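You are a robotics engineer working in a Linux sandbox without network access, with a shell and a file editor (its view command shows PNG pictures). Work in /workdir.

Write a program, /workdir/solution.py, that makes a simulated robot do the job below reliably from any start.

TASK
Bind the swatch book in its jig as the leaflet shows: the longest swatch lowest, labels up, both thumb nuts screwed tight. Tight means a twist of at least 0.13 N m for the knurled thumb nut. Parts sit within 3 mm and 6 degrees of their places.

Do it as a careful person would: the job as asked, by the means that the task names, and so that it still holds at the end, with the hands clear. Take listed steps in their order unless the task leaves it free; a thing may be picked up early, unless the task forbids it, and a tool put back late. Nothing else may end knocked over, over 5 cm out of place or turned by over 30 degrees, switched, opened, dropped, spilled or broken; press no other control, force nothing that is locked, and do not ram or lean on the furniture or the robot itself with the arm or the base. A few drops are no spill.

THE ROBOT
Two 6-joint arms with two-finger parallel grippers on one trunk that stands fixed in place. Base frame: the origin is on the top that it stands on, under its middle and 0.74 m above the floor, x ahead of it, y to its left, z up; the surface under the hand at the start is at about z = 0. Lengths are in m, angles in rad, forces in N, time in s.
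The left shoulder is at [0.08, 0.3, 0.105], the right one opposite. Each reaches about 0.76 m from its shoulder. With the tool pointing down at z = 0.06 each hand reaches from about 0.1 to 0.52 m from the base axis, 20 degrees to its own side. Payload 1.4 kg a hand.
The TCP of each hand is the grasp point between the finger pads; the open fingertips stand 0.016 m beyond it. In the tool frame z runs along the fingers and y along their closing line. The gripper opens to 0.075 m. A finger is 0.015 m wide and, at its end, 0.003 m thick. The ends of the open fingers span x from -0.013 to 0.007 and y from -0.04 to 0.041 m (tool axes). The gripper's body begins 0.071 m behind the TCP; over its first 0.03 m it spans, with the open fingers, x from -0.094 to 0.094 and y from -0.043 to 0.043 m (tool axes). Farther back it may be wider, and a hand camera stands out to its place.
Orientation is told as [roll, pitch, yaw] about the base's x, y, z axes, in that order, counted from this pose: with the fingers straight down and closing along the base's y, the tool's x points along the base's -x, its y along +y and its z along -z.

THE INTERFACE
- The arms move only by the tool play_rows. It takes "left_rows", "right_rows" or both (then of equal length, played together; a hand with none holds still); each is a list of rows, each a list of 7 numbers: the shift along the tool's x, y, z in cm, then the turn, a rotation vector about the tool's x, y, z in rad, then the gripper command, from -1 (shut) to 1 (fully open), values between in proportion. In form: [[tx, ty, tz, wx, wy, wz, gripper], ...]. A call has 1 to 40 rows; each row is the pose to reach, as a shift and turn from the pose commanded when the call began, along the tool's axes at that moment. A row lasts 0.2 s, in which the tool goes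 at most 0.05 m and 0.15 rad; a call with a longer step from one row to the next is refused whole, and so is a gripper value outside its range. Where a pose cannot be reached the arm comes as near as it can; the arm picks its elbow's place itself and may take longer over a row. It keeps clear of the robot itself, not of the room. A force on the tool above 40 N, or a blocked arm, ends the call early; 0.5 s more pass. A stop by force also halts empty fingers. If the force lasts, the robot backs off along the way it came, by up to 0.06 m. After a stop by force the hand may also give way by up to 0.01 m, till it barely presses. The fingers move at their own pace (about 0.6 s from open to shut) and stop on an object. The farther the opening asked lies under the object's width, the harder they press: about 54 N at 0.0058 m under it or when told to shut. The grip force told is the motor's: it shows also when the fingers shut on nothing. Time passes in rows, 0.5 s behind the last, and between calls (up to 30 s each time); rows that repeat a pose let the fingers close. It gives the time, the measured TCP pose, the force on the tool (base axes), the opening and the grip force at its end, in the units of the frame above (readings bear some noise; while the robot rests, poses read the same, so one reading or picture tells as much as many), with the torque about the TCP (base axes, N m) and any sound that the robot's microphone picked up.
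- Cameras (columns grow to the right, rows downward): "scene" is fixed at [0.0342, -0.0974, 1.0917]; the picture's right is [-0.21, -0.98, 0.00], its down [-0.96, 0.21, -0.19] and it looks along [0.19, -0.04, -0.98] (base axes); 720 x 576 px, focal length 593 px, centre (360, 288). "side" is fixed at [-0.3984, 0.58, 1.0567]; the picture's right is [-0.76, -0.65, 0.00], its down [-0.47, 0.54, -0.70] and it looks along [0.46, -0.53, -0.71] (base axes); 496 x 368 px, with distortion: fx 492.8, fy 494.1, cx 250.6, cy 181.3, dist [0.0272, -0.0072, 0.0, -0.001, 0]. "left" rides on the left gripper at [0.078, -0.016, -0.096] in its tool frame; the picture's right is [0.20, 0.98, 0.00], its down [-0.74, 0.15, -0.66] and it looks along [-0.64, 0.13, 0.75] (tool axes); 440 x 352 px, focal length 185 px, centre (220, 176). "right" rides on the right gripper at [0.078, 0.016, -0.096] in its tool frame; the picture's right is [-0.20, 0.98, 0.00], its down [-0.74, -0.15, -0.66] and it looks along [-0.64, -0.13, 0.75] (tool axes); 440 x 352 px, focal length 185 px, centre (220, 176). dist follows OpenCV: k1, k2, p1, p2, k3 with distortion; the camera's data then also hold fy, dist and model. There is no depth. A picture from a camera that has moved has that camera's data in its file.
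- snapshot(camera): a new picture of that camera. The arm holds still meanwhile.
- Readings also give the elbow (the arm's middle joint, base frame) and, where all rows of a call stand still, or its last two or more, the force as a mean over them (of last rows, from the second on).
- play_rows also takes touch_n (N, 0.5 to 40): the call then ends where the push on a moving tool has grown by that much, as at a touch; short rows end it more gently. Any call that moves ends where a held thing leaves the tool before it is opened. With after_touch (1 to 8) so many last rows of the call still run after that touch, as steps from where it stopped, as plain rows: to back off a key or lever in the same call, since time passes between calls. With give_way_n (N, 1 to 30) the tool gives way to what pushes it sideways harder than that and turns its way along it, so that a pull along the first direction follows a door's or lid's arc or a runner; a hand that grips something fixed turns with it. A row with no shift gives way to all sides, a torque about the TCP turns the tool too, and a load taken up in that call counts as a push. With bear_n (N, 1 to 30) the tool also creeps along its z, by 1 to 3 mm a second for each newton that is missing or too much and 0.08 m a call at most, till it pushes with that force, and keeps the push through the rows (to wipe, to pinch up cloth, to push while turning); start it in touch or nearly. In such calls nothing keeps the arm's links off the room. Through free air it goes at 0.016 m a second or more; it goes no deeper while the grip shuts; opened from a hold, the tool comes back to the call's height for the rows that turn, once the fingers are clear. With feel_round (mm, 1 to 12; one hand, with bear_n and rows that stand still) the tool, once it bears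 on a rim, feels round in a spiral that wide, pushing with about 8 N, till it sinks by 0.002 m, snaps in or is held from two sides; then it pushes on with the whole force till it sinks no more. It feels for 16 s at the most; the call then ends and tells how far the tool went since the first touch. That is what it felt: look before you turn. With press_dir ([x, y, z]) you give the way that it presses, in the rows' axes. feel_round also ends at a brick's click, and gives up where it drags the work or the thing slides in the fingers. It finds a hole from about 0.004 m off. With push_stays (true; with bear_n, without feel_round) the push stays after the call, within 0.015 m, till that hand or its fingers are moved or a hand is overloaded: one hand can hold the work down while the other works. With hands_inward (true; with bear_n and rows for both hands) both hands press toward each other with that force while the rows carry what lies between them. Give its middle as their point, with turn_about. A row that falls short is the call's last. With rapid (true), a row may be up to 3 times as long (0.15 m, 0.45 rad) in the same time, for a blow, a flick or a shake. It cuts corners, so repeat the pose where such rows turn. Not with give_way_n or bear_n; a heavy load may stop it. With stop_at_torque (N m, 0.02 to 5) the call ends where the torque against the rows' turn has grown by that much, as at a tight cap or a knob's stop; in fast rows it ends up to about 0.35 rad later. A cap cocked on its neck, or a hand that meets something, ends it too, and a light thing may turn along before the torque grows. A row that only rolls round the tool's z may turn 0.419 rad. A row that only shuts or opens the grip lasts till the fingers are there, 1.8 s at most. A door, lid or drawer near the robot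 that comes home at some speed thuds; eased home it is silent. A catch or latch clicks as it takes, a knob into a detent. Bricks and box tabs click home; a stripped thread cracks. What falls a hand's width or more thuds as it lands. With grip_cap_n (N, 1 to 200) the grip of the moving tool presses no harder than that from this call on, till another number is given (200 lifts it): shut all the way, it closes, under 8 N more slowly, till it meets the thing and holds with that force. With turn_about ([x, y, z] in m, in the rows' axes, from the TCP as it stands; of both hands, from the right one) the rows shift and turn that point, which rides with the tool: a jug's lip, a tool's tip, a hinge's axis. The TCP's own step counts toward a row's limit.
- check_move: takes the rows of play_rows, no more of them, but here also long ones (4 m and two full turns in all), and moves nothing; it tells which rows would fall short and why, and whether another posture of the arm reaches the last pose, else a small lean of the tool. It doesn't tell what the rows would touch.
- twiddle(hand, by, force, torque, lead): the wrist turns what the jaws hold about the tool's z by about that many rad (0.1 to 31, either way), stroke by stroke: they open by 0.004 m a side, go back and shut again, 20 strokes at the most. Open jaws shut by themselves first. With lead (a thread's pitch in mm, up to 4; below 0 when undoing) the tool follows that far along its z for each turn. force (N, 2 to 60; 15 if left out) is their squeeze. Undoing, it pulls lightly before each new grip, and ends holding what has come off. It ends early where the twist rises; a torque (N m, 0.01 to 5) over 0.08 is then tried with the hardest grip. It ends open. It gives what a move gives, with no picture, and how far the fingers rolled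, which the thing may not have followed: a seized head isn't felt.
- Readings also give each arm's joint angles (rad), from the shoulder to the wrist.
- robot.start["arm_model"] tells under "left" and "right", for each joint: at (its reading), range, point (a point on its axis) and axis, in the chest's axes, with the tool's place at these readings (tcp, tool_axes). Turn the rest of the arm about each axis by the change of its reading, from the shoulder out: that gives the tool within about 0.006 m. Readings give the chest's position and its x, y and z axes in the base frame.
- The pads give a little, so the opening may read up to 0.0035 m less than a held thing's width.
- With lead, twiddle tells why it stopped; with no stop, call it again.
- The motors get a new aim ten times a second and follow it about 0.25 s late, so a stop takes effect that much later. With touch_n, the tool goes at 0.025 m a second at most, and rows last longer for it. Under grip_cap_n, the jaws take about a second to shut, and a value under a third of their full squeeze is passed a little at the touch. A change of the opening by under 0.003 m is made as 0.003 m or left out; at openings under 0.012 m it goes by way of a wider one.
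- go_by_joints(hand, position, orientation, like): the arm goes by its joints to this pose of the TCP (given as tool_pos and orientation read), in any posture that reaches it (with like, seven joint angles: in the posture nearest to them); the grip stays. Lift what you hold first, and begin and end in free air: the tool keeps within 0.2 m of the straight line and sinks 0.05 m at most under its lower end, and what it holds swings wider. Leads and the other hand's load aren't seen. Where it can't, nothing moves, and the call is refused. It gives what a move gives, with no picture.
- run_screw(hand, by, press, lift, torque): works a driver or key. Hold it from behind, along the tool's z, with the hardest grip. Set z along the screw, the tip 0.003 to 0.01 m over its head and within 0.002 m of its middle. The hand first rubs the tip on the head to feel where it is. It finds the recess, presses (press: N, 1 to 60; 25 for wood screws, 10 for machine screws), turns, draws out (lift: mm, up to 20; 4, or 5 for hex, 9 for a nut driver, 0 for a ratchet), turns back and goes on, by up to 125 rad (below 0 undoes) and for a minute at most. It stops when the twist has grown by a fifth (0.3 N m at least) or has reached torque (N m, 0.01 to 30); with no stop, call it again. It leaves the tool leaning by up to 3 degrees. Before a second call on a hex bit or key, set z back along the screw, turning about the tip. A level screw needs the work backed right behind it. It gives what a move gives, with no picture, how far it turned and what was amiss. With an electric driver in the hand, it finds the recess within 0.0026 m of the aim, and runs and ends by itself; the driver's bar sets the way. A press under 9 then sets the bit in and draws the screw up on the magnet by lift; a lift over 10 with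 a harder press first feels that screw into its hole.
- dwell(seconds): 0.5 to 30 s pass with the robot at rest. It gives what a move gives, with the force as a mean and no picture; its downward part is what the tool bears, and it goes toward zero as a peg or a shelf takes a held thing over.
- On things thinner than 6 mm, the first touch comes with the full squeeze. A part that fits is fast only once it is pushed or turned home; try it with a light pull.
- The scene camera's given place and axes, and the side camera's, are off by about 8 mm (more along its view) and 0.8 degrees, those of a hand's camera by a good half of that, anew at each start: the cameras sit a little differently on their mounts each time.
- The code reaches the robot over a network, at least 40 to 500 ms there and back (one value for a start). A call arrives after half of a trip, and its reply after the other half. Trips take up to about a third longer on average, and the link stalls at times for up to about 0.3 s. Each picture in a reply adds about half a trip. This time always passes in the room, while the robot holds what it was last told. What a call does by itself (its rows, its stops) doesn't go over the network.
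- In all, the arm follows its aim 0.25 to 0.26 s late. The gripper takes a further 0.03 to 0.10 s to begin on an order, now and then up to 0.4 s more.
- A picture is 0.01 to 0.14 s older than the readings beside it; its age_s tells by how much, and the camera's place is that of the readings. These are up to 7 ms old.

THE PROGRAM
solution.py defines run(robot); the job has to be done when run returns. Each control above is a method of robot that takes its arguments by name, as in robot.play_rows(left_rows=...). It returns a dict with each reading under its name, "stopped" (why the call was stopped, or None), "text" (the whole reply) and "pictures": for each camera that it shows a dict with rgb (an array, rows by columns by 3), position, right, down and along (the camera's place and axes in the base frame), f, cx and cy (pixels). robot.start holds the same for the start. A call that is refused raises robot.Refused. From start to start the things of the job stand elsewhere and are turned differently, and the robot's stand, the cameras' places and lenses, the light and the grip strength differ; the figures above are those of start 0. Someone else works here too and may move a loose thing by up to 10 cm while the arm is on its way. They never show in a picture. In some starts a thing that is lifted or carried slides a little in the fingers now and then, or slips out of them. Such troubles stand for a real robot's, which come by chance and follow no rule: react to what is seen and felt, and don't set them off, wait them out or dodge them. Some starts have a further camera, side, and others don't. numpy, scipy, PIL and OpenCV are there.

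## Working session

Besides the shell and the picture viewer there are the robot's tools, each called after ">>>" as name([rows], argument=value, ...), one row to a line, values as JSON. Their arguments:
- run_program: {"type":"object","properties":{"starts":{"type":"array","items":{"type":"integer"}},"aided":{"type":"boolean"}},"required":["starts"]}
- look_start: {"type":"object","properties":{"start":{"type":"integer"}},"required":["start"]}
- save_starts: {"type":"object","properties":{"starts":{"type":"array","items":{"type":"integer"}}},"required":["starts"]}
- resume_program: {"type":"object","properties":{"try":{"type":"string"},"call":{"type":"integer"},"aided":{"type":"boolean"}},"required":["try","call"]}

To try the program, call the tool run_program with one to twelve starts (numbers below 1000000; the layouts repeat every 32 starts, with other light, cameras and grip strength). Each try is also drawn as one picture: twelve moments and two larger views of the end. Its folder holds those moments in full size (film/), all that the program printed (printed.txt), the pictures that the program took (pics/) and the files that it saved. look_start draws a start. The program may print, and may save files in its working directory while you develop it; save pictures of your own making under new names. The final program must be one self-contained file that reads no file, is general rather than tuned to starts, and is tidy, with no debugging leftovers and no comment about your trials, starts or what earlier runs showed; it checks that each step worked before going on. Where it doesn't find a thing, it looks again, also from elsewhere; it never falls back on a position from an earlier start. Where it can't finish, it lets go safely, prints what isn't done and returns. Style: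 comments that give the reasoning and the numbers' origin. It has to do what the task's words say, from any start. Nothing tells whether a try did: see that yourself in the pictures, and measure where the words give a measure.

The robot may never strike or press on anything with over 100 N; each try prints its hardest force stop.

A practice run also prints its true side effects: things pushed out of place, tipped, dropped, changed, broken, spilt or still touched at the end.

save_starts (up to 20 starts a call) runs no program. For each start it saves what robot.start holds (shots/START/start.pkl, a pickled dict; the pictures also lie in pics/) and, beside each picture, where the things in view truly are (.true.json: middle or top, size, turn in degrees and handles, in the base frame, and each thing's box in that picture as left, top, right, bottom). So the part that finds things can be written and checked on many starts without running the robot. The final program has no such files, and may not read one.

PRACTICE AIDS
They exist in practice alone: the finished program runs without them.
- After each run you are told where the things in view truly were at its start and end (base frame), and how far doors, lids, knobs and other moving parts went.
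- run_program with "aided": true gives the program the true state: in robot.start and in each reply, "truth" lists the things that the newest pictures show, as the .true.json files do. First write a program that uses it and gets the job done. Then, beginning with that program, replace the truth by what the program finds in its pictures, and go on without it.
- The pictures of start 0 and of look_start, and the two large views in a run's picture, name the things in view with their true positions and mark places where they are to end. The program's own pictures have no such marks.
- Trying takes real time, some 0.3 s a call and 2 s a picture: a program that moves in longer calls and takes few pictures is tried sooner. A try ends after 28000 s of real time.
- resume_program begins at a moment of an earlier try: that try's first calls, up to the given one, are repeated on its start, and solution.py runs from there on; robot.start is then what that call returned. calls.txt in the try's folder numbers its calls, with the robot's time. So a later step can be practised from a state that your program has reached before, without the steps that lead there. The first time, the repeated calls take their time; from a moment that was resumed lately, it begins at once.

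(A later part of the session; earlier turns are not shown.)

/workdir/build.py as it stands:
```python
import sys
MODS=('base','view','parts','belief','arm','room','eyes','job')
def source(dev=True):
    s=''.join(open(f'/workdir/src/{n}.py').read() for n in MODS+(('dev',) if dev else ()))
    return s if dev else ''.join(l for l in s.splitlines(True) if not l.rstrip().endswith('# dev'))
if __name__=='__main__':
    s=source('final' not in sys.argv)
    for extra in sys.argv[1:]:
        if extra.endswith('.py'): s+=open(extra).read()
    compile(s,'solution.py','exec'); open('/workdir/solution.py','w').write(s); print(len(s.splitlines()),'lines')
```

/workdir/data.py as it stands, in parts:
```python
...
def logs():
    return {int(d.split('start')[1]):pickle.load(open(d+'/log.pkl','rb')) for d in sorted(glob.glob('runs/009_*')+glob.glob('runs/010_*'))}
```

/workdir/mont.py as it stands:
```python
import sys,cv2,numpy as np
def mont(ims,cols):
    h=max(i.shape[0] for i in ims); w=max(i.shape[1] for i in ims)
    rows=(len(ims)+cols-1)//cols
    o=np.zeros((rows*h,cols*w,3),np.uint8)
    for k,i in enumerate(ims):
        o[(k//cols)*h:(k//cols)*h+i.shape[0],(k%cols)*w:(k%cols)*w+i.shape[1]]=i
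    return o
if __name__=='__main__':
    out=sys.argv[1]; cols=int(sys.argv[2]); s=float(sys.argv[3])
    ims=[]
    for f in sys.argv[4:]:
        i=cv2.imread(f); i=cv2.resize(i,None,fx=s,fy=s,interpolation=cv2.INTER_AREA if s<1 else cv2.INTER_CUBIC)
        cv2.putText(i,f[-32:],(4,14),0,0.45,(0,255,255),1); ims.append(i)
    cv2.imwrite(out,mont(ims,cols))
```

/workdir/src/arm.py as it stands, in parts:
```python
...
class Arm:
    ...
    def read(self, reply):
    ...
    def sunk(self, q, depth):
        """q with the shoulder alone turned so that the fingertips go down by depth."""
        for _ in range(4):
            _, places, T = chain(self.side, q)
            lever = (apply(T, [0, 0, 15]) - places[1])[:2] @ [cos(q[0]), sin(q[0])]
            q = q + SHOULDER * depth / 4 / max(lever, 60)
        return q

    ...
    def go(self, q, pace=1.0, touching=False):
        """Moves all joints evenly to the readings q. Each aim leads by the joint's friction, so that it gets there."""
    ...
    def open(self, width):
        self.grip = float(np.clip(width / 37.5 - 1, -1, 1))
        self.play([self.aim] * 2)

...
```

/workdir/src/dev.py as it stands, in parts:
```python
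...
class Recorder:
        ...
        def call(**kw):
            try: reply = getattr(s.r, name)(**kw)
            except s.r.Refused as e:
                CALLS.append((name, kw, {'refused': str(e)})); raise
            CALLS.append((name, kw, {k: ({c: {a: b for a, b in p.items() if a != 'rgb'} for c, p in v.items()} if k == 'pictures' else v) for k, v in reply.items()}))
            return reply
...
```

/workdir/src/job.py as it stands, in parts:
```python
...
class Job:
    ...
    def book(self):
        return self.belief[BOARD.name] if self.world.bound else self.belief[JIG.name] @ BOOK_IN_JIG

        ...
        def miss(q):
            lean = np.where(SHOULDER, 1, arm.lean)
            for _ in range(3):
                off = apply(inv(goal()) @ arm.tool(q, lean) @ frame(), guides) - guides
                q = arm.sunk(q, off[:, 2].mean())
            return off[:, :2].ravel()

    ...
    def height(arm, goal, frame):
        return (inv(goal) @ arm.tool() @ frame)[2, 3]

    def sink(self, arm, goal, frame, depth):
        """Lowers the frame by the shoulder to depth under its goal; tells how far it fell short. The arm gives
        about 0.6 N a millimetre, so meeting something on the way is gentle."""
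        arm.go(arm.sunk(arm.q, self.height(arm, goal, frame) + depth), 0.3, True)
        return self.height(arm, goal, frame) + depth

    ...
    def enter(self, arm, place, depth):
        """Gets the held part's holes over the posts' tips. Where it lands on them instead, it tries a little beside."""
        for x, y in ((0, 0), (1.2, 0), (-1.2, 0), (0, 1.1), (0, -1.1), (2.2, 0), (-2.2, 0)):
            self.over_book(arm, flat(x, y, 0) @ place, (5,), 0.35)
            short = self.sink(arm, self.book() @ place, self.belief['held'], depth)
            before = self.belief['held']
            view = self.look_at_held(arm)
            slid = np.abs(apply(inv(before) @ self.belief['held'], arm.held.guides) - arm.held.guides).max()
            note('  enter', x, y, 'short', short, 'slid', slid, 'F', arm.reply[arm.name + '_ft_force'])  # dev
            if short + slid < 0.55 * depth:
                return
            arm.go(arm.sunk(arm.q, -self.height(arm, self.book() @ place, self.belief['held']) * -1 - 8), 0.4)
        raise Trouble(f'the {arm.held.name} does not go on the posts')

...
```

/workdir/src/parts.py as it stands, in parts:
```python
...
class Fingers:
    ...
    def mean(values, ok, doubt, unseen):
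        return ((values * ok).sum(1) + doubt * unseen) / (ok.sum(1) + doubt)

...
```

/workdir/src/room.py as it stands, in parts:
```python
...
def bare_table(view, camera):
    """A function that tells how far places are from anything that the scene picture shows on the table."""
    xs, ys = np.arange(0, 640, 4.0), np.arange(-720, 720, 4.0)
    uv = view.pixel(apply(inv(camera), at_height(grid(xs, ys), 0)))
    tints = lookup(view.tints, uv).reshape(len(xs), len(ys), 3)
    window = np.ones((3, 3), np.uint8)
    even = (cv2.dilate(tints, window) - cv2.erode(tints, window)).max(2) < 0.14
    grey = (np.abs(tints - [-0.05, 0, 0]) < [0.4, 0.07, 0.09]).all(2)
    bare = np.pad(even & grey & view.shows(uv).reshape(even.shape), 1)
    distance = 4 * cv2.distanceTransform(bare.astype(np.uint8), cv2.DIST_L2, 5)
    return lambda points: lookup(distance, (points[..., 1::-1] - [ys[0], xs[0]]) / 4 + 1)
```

View /workdir/v/a.png

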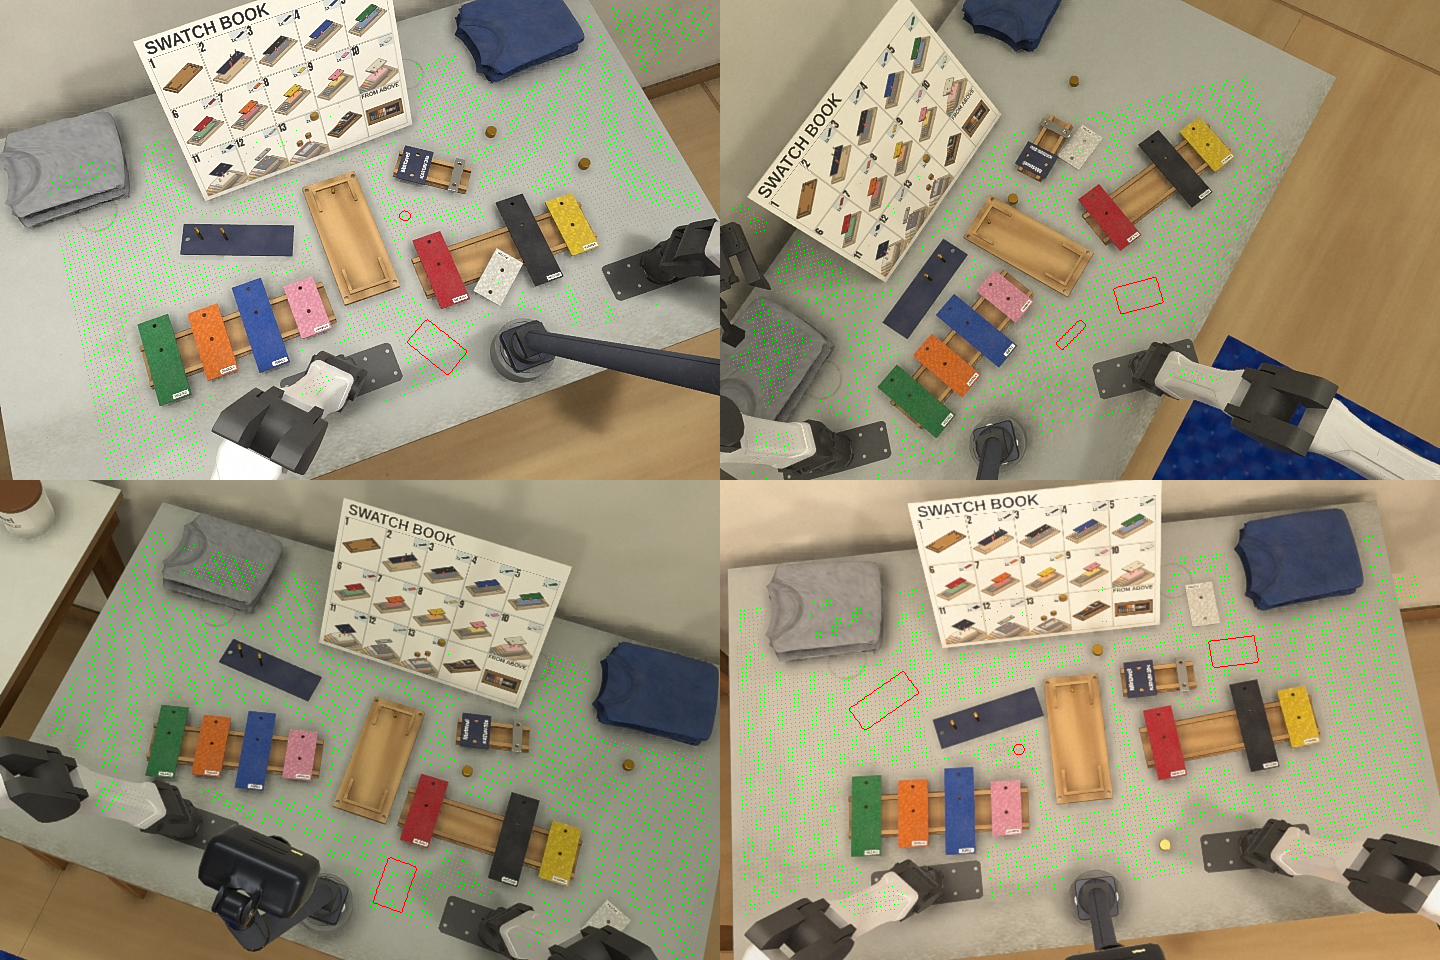

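```bash
cd /workdir; python - <<'EOF'
s=open('src/room.py').read()
s=s.replace("""    distance = 4 * cv2.distanceTransform(bare.astype(np.uint8), cv2.DIST_L2, 5)
""","""    distance = 4 * cv2.distanceTransform(bare.astype(np.uint8), cv2.DIST_L2, 5)
    # Only the largest patch is the table: a small one may be the top of something grey.
    _, patches = cv2.connectedComponents((distance > 6).astype(np.uint8))
    distance[patches != np.bincount(patches[patches > 0], minlength=2).argmax()] = 0
""")
open('src/room.py','w').write(s)
s=open('src/job.py').read()
s=s.replace("arm.go(arm.sunk(arm.q, -self.height(arm, self.book() @ place, self.belief['held']) * -1 - 8), 0.4)","self.sink(arm, self.book() @ place, self.belief['held'], -6)")
open('src/job.py','w').write(s)
import json,glob
for s in range(32):
    T=json.load(open(glob.glob(f'shots/{s}/pics/*scene*.true.json')[0]))
    T=T if isinstance(T,list) else T.get('things',T)
    import numpy as np
    o=[]
    for t in T:
        if 'nut' in t['name'] or 'white' in t['name']:
            c=np.array(t['centre'])*1e3; r=min(np.hypot(c[0]-60,c[1]-y) for y in(300,-300))
            if r>480 or r<170: o.append((t['name'][:5],c.round().tolist(),round(r)))
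    if o: print(s,o)
EOF
python build.py
```

```text
5 [('white', [541.0, -270.0, 2.0], 482), ('knurl', [84.0, -135.0, 7.0], 167)]
8 [('knurl', [578.0, -473.0, 7.0], 546)]
12 [('knurl', [128.0, -255.0, 7.0], 82)]
14 [('knurl', [679.0, -321.0, 7.0], 619)]
17 [('knurl', [521.0, -32.0, 7.0], 533)]
22 [('knurl', [94.0, -458.0, 7.0], 162)]
23 [('knurl', [138.0, -213.0, 7.0], 117)]
24 [('knurl', [538.0, -82.0, 7.0], 525)]
27 [('knurl', [500.0, -83.0, 7.0], 491)]
1594 lines
```

>>> run_program(starts=[33,36,59], aided=true)

```text
start 33: the program ran to its end; ended at 551 s after 282 calls; force stops 0; side effects: none; picture: runs/012_start33/film.png
truly, at the start (base frame, m): back board middle [0.347, 0.168, 0.025], turned -5.0 degrees; black swatch card middle [0.266, -0.323, 0.014], turned -93.0 degrees; blue swatch card middle [0.19, 0.181, 0.014], turned -99.0 degrees; green swatch card middle [0.217, 0.349, 0.014], turned -99.0 degrees; red swatch card middle [0.276, -0.154, 0.014], turned -93.0 degrees; orange swatch card middle [0.204, 0.265, 0.014], turned -99.0 degrees; yellow swatch card middle [0.261, -0.408, 0.014], turned -93.0 degrees; pink swatch card middle [0.177, 0.097, 0.014], turned -99.0 degrees; white swatch card middle [0.138, -0.096, 0.002], turned 19.0 degrees; header card middle [0.435, -0.173, 0.014], turned -107.0 degrees; binding strip middle [0.413, -0.25, 0.014], turned -107.0 degrees; knurled thumb nut middle [0.412, -0.427, 0.007], turned -2.0 degrees; knurled thumb nut middle [0.453, -0.414, 0.007], turned -97.0 degrees; ribbed rest middle [0.425, -0.207, 0.006], turned -107.0 degrees; ribbed rest middle [0.269, -0.279, 0.006], turned -93.0 degrees; ribbed rest middle [0.197, 0.22, 0.006], turned -99.0 degrees
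truly, at the end (base frame, m): back board middle [0.298, -0.053, 0.042], turned -92.0 degrees; black swatch card middle [0.29, -0.052, 0.023], turned -92.0 degrees; blue swatch card middle [0.294, -0.053, 0.059], turned -89.0 degrees; green swatch card middle [0.217, 0.349, 0.014], turned -99.0 degrees; red swatch card middle [0.276, -0.154, 0.014], turned -93.0 degrees; orange swatch card middle [0.204, 0.265, 0.014], turned -99.0 degrees; yellow swatch card middle [0.261, -0.408, 0.014], turned -93.0 degrees; pink swatch card middle [0.177, 0.097, 0.014], turned -99.0 degrees; white swatch card middle [0.138, -0.096, 0.002], turned 19.0 degrees; header card middle [0.435, -0.173, 0.014], turned -107.0 degrees; binding strip middle [0.413, -0.25, 0.014], turned -107.0 degrees; knurled thumb nut middle [0.412, -0.427, 0.007], turned -2.0 degrees; knurled thumb nut middle [0.453, -0.414, 0.007], turned -97.0 degrees; ribbed rest middle [0.269, -0.279, 0.006], turned -93.0 degrees; ribbed rest middle [0.197, 0.22, 0.006], turned -99.0 degrees; ribbed rest middle [0.425, -0.207, 0.006], turned -107.0 degrees
calls 282 troubles 8 []

start 36: the program ran to its end; ended at 424 s after 235 calls; force stops 0; side effects: none; picture: runs/012_start36/film.png
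truly, at the start (base frame, m): back board middle [0.378, 0.235, 0.025], turned -5.0 degrees; black swatch card middle [0.234, -0.305, 0.014], turned -81.0 degrees; blue swatch card middle [0.24, 0.189, 0.014], turned -80.0 degrees; green swatch card middle [0.21, 0.356, 0.014], turned -80.0 degrees; red swatch card middle [0.208, -0.137, 0.014], turned -81.0 degrees; orange swatch card middle [0.225, 0.272, 0.014], turned -80.0 degrees; yellow swatch card middle [0.248, -0.389, 0.014], turned -81.0 degrees; pink swatch card middle [0.256, 0.105, 0.014], turned -80.0 degrees; white swatch card middle [0.421, -0.102, 0.017], turned 63.0 degrees; header card middle [0.393, -0.121, 0.014], turned -92.0 degrees; binding strip middle [0.391, -0.201, 0.014], turned -92.0 degrees; knurled thumb nut middle [0.366, -0.396, 0.007], turned 13.0 degrees; knurled thumb nut middle [0.371, -0.262, 0.007], turned 93.0 degrees; ribbed rest middle [0.392, -0.156, 0.006], turned -92.0 degrees; ribbed rest middle [0.233, 0.228, 0.006], turned -80.0 degrees; ribbed rest middle [0.227, -0.26, 0.006], turned -81.0 degrees
truly, at the end (base frame, m): back board middle [0.301, 0.0, 0.035], turned -90.0 degrees; black swatch card middle [0.28, 0.001, 0.048], turned -92.0 degrees; blue swatch card middle [0.24, 0.189, 0.014], turned -80.0 degrees; green swatch card middle [0.21, 0.356, 0.014], turned -80.0 degrees; red swatch card middle [0.208, -0.137, 0.014], turned -81.0 degrees; orange swatch card middle [0.225, 0.272, 0.014], turned -80.0 degrees; yellow swatch card middle [0.248, -0.389, 0.014], turned -81.0 degrees; pink swatch card middle [0.256, 0.103, 0.014], turned -79.0 degrees; white swatch card middle [0.421, -0.102, 0.017], turned 63.0 degrees; header card middle [0.393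, -0.121, 0.014], turned -92.0 degrees; binding strip middle [0.391, -0.201, 0.014], turned -92.0 degrees; knurled thumb nut middle [0.366, -0.396, 0.007], turned 13.0 degrees; knurled thumb nut middle [0.371, -0.262, 0.007], turned 93.0 degrees
calls 235 troubles 9 []

start 59: the program ran to its end; ended at 593 s after 275 calls; force stops 0; side effects: none; picture: runs/012_start59/film.png
truly, at the start (base frame, m): back board middle [0.398, 0.42, 0.025], turned -3.0 degrees; black swatch card middle [0.177, -0.102, 0.014], turned -81.0 degrees; blue swatch card middle [0.265, 0.388, 0.014], turned -89.0 degrees; green swatch card middle [0.261, 0.558, 0.014], turned -89.0 degrees; red swatch card middle [0.15, 0.066, 0.014], turned -81.0 degrees; orange swatch card middle [0.263, 0.473, 0.014], turned -89.0 degrees; yellow swatch card middle [0.191, -0.185, 0.014], turned -81.0 degrees; pink swatch card middle [0.267, 0.303, 0.014], turned -89.0 degrees; white swatch card middle [0.325, -0.09, 0.009], turned -169.0 degrees; header card middle [0.323, 0.054, 0.014], turned -92.0 degrees; binding strip middle [0.321, -0.026, 0.014], turned -92.0 degrees; knurled thumb nut middle [0.391, -0.225, 0.007], turned 162.0 degrees; knurled thumb nut middle [0.5, -0.083, 0.007], turned -156.0 degrees; binding leaflet middle [0.573, 0.23, 0.133], turned -84.0 degrees; ribbed rest middle [0.264, 0.428, 0.006], turned -89.0 degrees; folded blue t-shirt middle [0.605, -0.26, 0.031], turned 3.0 degrees
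truly, at the end (base frame, m): back board middle [0.318, 0.2, 0.041], turned -91.0 degrees; black swatch card middle [0.293, 0.199, 0.052], turned -88.0 degrees; blue swatch card middle [0.265, 0.388, 0.014], turned -89.0 degrees; green swatch card middle [0.261, 0.558, 0.014], turned -89.0 degrees; red swatch card middle [0.15, 0.066, 0.014], turned -81.0 degrees; orange swatch card middle [0.263, 0.473, 0.014], turned -89.0 degrees; yellow swatch card middle [0.191, -0.185, 0.014], turned -81.0 degrees; pink swatch card middle [0.267, 0.303, 0.014], turned -89.0 degrees; white swatch card middle [0.325, -0.09, 0.009], turned -169.0 degrees; header card middle [0.323, 0.054, 0.014], turned -92.0 degrees; binding strip middle [0.321, -0.026, 0.014], turned -92.0 degrees; knurled thumb nut middle [0.391, -0.225, 0.007], turned 162.0 degrees; knurled thumb nut middle [0.5, -0.083, 0.007], turned -156.0 degrees; ribbed rest middle [0.264, 0.428, 0.006], turned -89.0 degrees; ribbed rest middle [0.17, -0.057, 0.006], turned -81.0 degrees; binding leaflet middle [0.573, 0.23, 0.133], turned -84.0 degrees
calls 275 troubles 8 []
```

```bash
cd /workdir; grep -v "^2 \|trim\|scene " runs/012_start33/notes.txt | cut -c3-170 | head -90
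```

```text
6 fingers left 1.00
10 fingers right 1.00
11 jig 0.72 [295.8 -47.4 -0.00] -0.01 leaflet [195.9 43.6 13.6]
11 PICK back board left cost 0.10 G -40.0 -0.00 flip False spot 
16   find back board score 0.79 0.78 agree 0.73 0.85 off [3.1 0.38 -2.4 0.53 -2.5 -4.6]
18   find back board score 0.79 0.76 agree 0.81 0.81 off [-2.5 -1.53 2.0 -0.13 -0.54 0.28]
20   find back board score 0.71 0.65 agree 0.78 0.78 off [-1.07 -0.01 0.42 0.14 -0.10 -0.06]
22   down, short 2.3
23   shut 59.2 25.5
27   find back board score 0.68 0.65 agree 0.82 0.82 off [-0.23 -0.09 0.21 0.18 -0.19 -0.25]
27   jig False 0.12
29   find back board score 0.72 0.69 agree 0.81 0.81 off [0.12 -0.05 0.11 0.05 0.28 0.01]
29   jig False 0.40
31   find back board score 0.68 0.62 agree 0.79 0.79 off [-0.51 -0.01 0.38 0.05 -0.09 0.07]
31   find jig score 0.61 0.43 agree 0.12 1.00 off [-0.88 -2.4 2.5 -0.66 -0.57 0.07]
31   jig False 0.33
35   find back board score 0.67 0.58 agree 0.70 0.70 off [-0.01 0.02 0.14 0.10 0.12 0.12]
35   find jig score 0.58 0.41 agree 1.00 1.00 off [-0.73 -2.2 2.3 -0.61 -0.44 0.15]
35   jig False 0.35
36   board short 7.8
37   lower 5.8 [0.11 -1.76 6.0 -1.53 -0.56 -0.07]
38   lower 0.00 [0.37 -1.77 11.4 -1.42 -0.65 -0.08]
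38   board short 11.4
41   find jig score 0.71 0.71 agree 0.20 0.48 off [1.32 -1.49 3.5 -0.32 -0.82 0.26]
41   jig False 0.35
41   find back board score 0.77 0.71 agree 0.23 0.75 off [1.10 -1.34 11.6 -0.09 -0.97 -0.06]
41   board off [1.10 -1.34 11.6 -0.09 -0.97 -0.06]
41 PICK black swatch right cost 0.10 G 0.00 -0.00 flip False spot 
51   find black swatch score 0.78 0.78 agree 0.83 0.83 off [-0.17 -0.49 1.05 -2.3 1.83 -1.90]
53   find black swatch score 0.73 0.72 agree 0.93 0.93 off [2.2 1.13 -1.17 -0.42 -0.09 -0.00]
55   find black swatch score 0.71 0.68 agree 0.90 0.90 off [0.19 0.10 -0.39 -0.44 0.46 -0.01]
56   down, short 0.04
57   shut 53.4 22.4
61   find black swatch score 0.68 0.66 agree 0.88 0.88 off [0.72 -0.03 -0.16 -0.63 0.05 -0.50]
61   find jig score 0.70 0.69 agree 0.47 0.62 off [-1.61 -1.26 2.6 -0.12 -0.36 0.44]
61   jig True 2.3
61   posts 0.37 2.3 [-2.5 -0.60 -0.01 0.01 0.00 -0.20]
63   find black swatch score 0.72 0.67 agree 0.87 0.87 off [0.13 -0.02 -0.39 -0.07 0.09 0.01]
63   find jig score 0.65 0.64 agree 1.00 1.00 off [-0.10 0.62 0.55 0.06 0.06 -0.25]
63   jig True 1.38
72   find black swatch score 0.72 0.67 agree 0.71 0.71 off [-0.15 0.05 0.15 -0.16 -0.14 0.09]
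72   find jig score 0.64 0.59 agree 1.00 1.00 off [0.07 -0.14 0.36 -0.01 0.32 0.00]
72   jig True 1.26
77   find black swatch score 0.71 0.67 agree 0.69 0.69 off [0.80 -0.04 -0.60 -0.06 0.54 -0.05]
77   enter 0 0 short -0.97 slid 0.39 F [-2.5 -2.1 -0.20]
78   lower 35.5 [1.03 0.52 -3.2 -0.48 -0.05 0.09]
79   lower 28.2 [1.22 0.11 -0.69 -0.18 -0.15 -0.18]
80   lower 20.9 [1.61 1.13 -0.44 0.59 -0.58 -0.07]
81   lower 13.5 [2.5 0.43 -0.56 0.12 -0.93 -0.07]
82   lower 6.2 [1.89 1.18 6.3 0.24 -0.75 0.08]
86   find jig score 0.75 0.73 agree 1.00 1.00 off [0.86 -0.02 -0.43 -0.10 0.04 -0.33]
86   jig True 1.84
86   posts 0.26 1.84 [-2.5 -0.61 -0.00 0.01 0.00 -0.16]
86   find black swatch score 0.77 0.76 agree 0.25 0.65 off [-1.21 -2.6 13.4 0.94 5.8 -1.87]
86   on stack black swatch short 6.3 off [-1.21 -2.6 13.4 0.94 5.8 -1.87]
86 PICK blue swatch left cost 0.54 G -2.1 -10.0 flip False spot 
96   find blue swatch score 0.80 0.79 agree 0.98 0.98 off [1.39 0.48 -1.79 1.22 0.62 0.71]
98   find blue swatch score 0.74 0.73 agree 0.90 0.90 off [-0.60 -0.39 0.04 0.72 -0.11 -0.03]
100   find blue swatch score 0.66 0.65 agree 0.99 0.99 off [0.49 -0.28 0.60 -0.19 -0.61 -0.10]
101   down, short 0.07
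102   shut 53.0 25.6
106   find blue swatch score 0.67 0.66 agree 0.63 0.26 off [-1.35 -0.37 0.91 -2.3 0.36 -0.79]
106   find jig score 0.63 0.60 agree 0.24 0.24 off [0.78 -0.18 -0.34 0.09 0.20 0.17]
106   jig False 3.5
106   posts 0.58 1.37 [-5.0 -0.54 0.00 0.01 0.01 -0.47]
108   find blue swatch score 0.68 0.66 agree 0.88 0.26 off [1.03 0.32 -1.20 1.26 -0.15 -0.25]
108   find jig score 0.60 0.58 agree 1.00 1.00 off [0.19 -0.04 -0.03 0.02 0.11 0.45]
108   jig True 1.00
116   find blue swatch score 0.68 0.66 agree 0.68 0.35 off [0.01 -0.01 -0.10 -0.22 0.59 0.14]
116   find jig score 0.65 0.60 agree 0.97 0.97 off [0.21 1.49 -0.43 0.13 0.14 0.18]
116   jig True 4.7
123   find blue swatch score 0.68 0.67 agree 0.61 0.26 off [0.01 0.22 -0.38 -1.08 1.31 0.64]
123   find jig score 0.68 0.61 agree 1.00 0.97 off [0.03 0.10 -0.04 0.01 0.03 0.07]
123   jig True 0.07
125   find blue swatch score 0.69 0.66 agree 0.91 0.23 off [0.38 0.09 -0.22 0.68 -0.84 -0.26]
125   enter 0 0 short 6.8 slid 0.24 F [-4.3 6.7 0.30]
128   find blue swatch score 0.69 0.67 agree 0.82 0.26 off [0.10 0.07 -0.07 0.19 0.19 0.05]
128   find jig score 0.63 0.61 agree 1.00 1.00 off [0.06 0.51 -0.16 0.04 0.02 0.01]
128   jig True 0.83
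134   find blue swatch score 0.70 0.68 agree 0.82 0.26 off [0.06 0.03 -0.02 0.18 0.12 0.09]
134   enter 1.20 0 short 6.6 slid 0.02 F [-3.8 4.7 1.40]
137   find blue swatch score 0.68 0.67 agree 0.84 0.26 off [-0.26 -0.14 0.29 0.17 0.33 0.16]
137   find jig score 0.66 0.62 agree 0.97 1.00 off [-5.4 -0.73 -3.1 0.36 0.98 -0.21]
137   jig True 17.7
140   find blue swatch score 0.67 0.66 agree 0.84 0.64 off [-0.06 -0.02 0.02 0.12 -0.17 -0.00]
140   find jig score 0.60 0.59 agree 0.94 0.94 off [0.01 0.37 -0.13 0.05 0.06 0.15]
140   jig True 0.66
142   find blue swatch score 0.67 0.65 agree 0.84 0.26 off [0.02 -0.03 -0.03 0.15 0.03 -0.00]
142   enter -1.20 0 short 9.6 slid 0.02 F [-3.7 5.3 2.9]
145   find blue swatch score 0.68 0.66 agree 0.88 0.27 off [0.22 0.07 -0.18 0.11 -0.24 -0.09]
```

```bash
cd /workdir; cat > vw.py <<'EOF'
"""vw.py run call... : hand pictures with the fitted edge points"""
import pickle,sys,cv2,glob,numpy as np
from mont import mont
d=glob.glob(f'runs/{sys.argv[1]}*')[0] if '_' in sys.argv[1] else None
L=pickle.load(open(d+'/log.pkl','rb')); ims=[]
args=[a for a in sys.argv[2:] if a.isdigit()]; z=float(next((a[1:] for a in sys.argv[2:] if a[0]=='z'),1.5)); crop=next((eval(a[1:]) for a in sys.argv[2:] if a[0]=='c'),(0,440,0,290)); cols=int(next((a[1:] for a in sys.argv[2:] if a[0]=='n'),3))
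for c in map(int,args):
    f=glob.glob(f'{d}/pics/{c:03d}_*.png')[0]; im=cv2.imread(f)
    if 'scene' in f: im=cv2.resize(im,(440,352),interpolation=cv2.INTER_AREA)
    im=cv2.resize(im,None,fx=z,fy=z,interpolation=cv2.INTER_CUBIC); last={}
    for n,tr in L['views']:
        if n==c and 'raw' not in sys.argv:
            for t in tr:
                if t[0] not in last or t[2].mean()>=last[t[0]][2].mean(): last[t[0]]=t
    for t in last.values():
        for p,o in zip(t[1],t[2]): cv2.circle(im,(int((p[0]+.5)*z),int((p[1]+.5)*z)),1,(0,255,0) if o else (255,0,255),-1)
    im=im[int(crop[2]*z):int(crop[3]*z),int(crop[0]*z):int(crop[1]*z)].copy(); cv2.putText(im,str(c),(3,14),0,.5,(0,0,255),2); ims.append(im)
cv2.imwrite('v/a.png',mont(ims,min(cols,len(ims))))
EOF
python vw.py 012_start33 20 27 31 41 61 63 77 86 108 z1.3
```

```text
Traceback (most recent call last):
  File "/workdir/vw.py", line 8, in <module>
    f=glob.glob(f'{d}/pics/{c:03d}_*.png')[0]; im=cv2.imread(f)
      ~~~~~~~~~~~~~~~~~~~~~~~~~~~~~~~~~~~~^^^
IndexError: list index out of range
```

View /workdir/v/a.png

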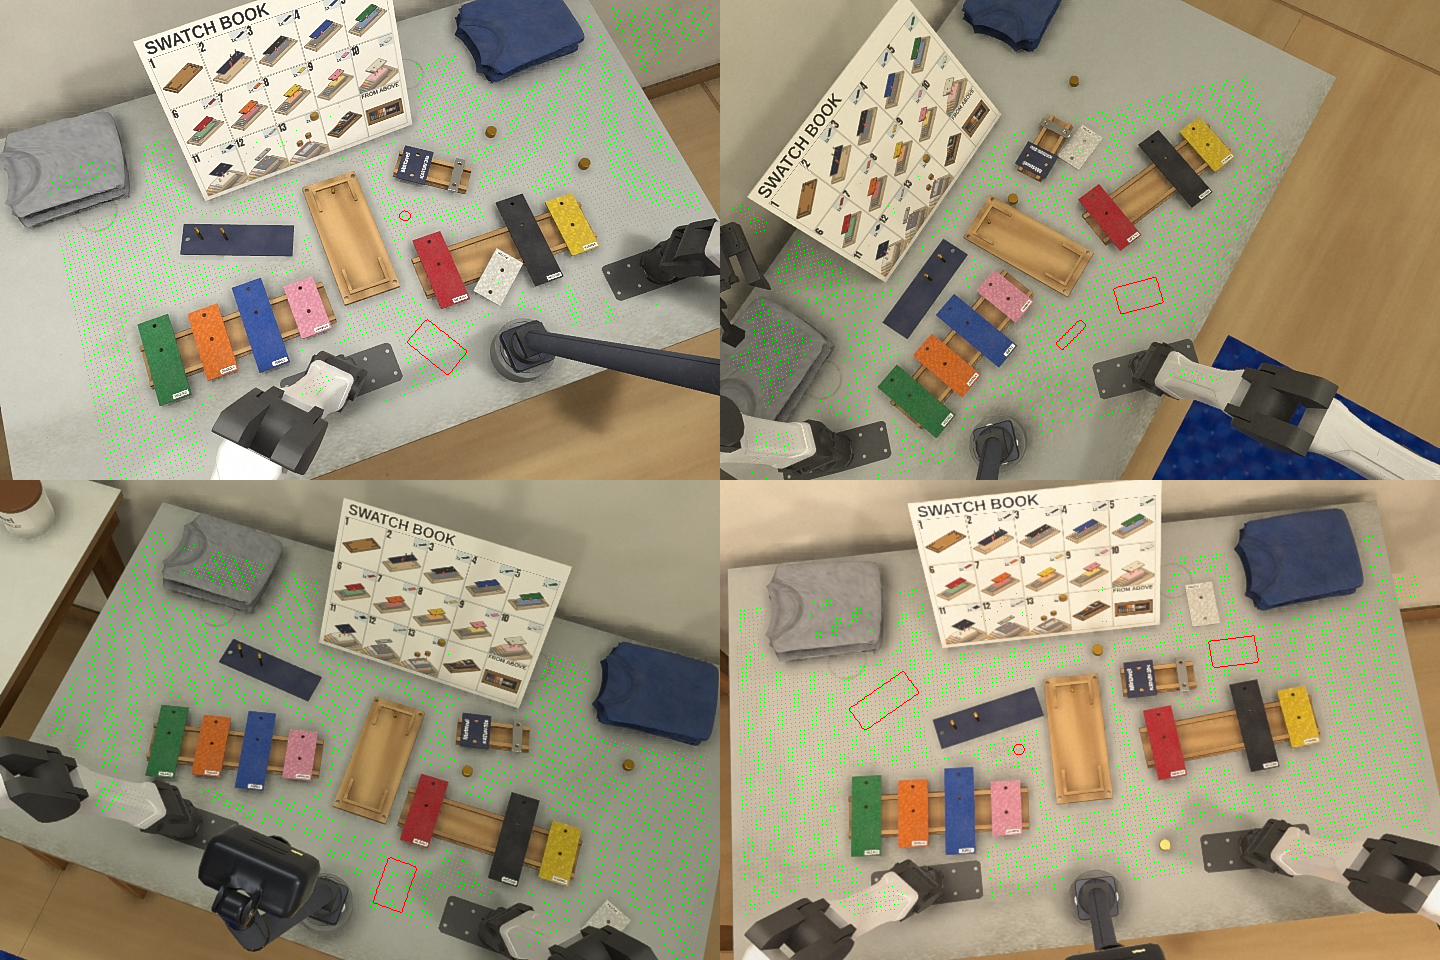

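```bash
cd /workdir; ls runs/012_start33/pics | grep png | head -12 | tr '\n' ' '; grep -n snap runs/012_start33/calls.txt | head -8 | tr '\n' ' '; ls runs/012_start33/pics | grep -c png;  grep -c snap runs/012_start33/calls.txt; ls runs/012_start33/pics | tail -3
```

```text
000_left.png 000_right.png 000_scene.png 000_side.png 007_left.png 012_right.png 013_scene.png 021_left.png 023_left.png 026_left.png 035_left.png 037_left.png 6:6 12.8 s snapshot 10:10 24.4 s snapshot 11:11 24.5 s snapshot 16:16 55.1 s snapshot 18:18 57.7 s snapshot 20:20 59.5 s snapshot 27:27 74.6 s snapshot 29:29 77.5 s snapshot 68
64
311_scene.png
316_scene.json
316_scene.png
```

```bash
cd /workdir; python - <<'EOF'
s=open('vw.py').read()
s=s.replace("for c in map(int,args):\n    f=glob.glob(f'{d}/pics/{c:03d}_*.png')[0];","import os\nfs=sorted((f for f in glob.glob(d+'/pics/*.png') if not os.path.basename(f).startswith('000')),key=lambda f:int(os.path.basename(f).split('_')[0])); PIC=dict(zip([i+1 for i,c in enumerate(L['calls']) if c[0]=='snapshot'],fs))\nfor c in map(int,args):\n    f=PIC[c];")
open('vw.py','w').write(s)
EOF
rm v/a.png; python vw.py 012_start33 20 27 31 41 61 63 77 86 108 z1.2
```

```text
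(no output)
```

View /workdir/v/a.png

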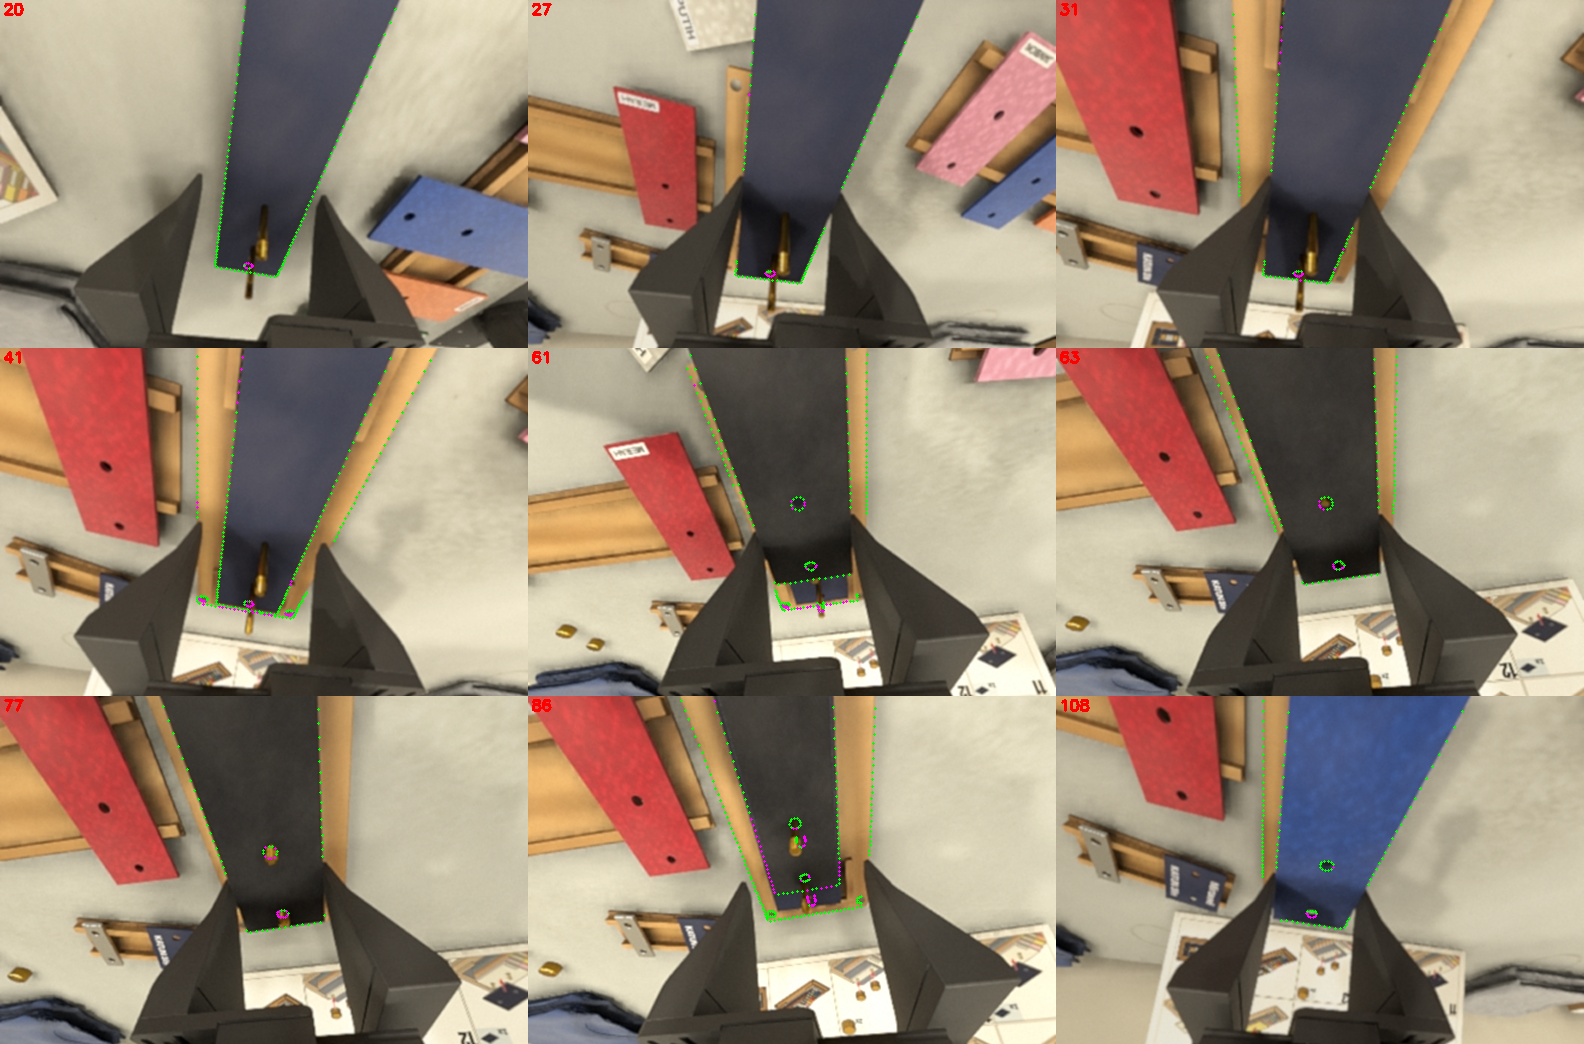

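```bash
cd /workdir; python vw.py 012_start33 106 108 125 77 86 41 z4 "c(160,290,110,240)" raw; cp v/a.png v/b.png; python - <<'EOF'
import pickle,numpy as np
L=pickle.load(open('runs/012_start33/log.pkl','rb'))
for n,tr in L['views']:
    if n in (61,63,72,77,106,108,116,123,125,128):
        t=[t for t in tr if t[0]=='Swatch'][0]; uv,good,miss,bias,P=t[1:]
        o=[]
        for side in (-27,27):
            k=np.abs(P[:,1]-side)<.01
            if k.sum()>5:
                c=np.polyfit(P[k&good,0],uv[k&good,0],2) if (k&good).sum()>4 else [0,0,0]
                o.append(f'side{side} n{k.sum()} good{good[k].mean():.2f} u(-20)={np.polyval(c,-20):.2f} u(-60)={np.polyval(c,-60):.2f} rms{miss[k&good].std():.2f}')
        k=np.abs(P[:,0]-35.5)<.01; o.append(f'end v={uv[k,1].mean():.2f} good{good[k].mean():.2f}')
        k=(np.hypot(P[:,0]+22.5,P[:,1])<4); o.append(f'h {uv[k].mean(0).round(2)} {good[k].mean():.2f}')
        print(n,f'bias{bias:.2f}',*o)
EOF
```

```text
61 bias-0.05 side-27 n20 good1.00 u(-20)=185.41 u(-60)=159.14 rms0.07 side27 n16 good1.00 u(-20)=268.40 u(-60)=266.02 rms0.07 end v=192.54 good1.00 h [224.61 129.39] 0.67
63 bias0.08 side-27 n20 good1.00 u(-20)=185.47 u(-60)=159.26 rms0.05 side27 n16 good1.00 u(-20)=268.27 u(-60)=265.83 rms0.09 end v=192.31 good1.00 h [224.58 129.27] 0.67
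72 bias-0.06 side-27 n20 good1.00 u(-20)=185.39 u(-60)=159.02 rms0.05 side27 n16 good1.00 u(-20)=268.41 u(-60)=265.92 rms0.07 end v=192.43 good1.00 h [224.6  129.15] 0.67
77 bias0.14 side-27 n20 good1.00 u(-20)=185.85 u(-60)=159.85 rms0.04 side27 n17 good1.00 u(-20)=268.23 u(-60)=265.82 rms0.10 end v=192.40 good1.00 h [224.76 130.04] 0.50
106 bias-0.14 side-27 n17 good0.94 u(-20)=182.58 u(-60)=187.15 rms0.20 side27 n25 good1.00 u(-20)=261.07 u(-60)=294.86 rms0.07 end v=190.48 good0.42 h [224.98 141.13] 0.92
108 bias-0.01 side-27 n18 good1.00 u(-20)=183.44 u(-60)=188.41 rms0.08 side27 n25 good1.00 u(-20)=260.73 u(-60)=293.80 rms0.08 end v=190.00 good1.00 h [225.06 141.18] 0.92
116 bias-0.02 side-27 n18 good0.89 u(-20)=182.99 u(-60)=187.58 rms0.36 side27 n25 good1.00 u(-20)=260.76 u(-60)=294.08 rms0.05 end v=189.93 good0.58 h [224.9  141.17] 0.92
123 bias0.04 side-27 n17 good0.76 u(-20)=183.20 u(-60)=187.26 rms0.28 side27 n25 good1.00 u(-20)=260.92 u(-60)=294.10 rms0.04 end v=189.05 good0.46 h [225.07 141.18] 0.83
125 bias-0.04 side-27 n18 good1.00 u(-20)=183.35 u(-60)=188.21 rms0.12 side27 n25 good1.00 u(-20)=260.75 u(-60)=293.90 rms0.06 end v=189.96 good1.00 h [225.02 141.16] 0.92
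128 bias-0.00 side-27 n18 good0.72 u(-20)=183.25 u(-60)=187.89 rms0.31 side27 n25 good1.00 u(-20)=260.77 u(-60)=293.94 rms0.06 end v=189.85 good1.00 h [225.   141.21] 0.92
```

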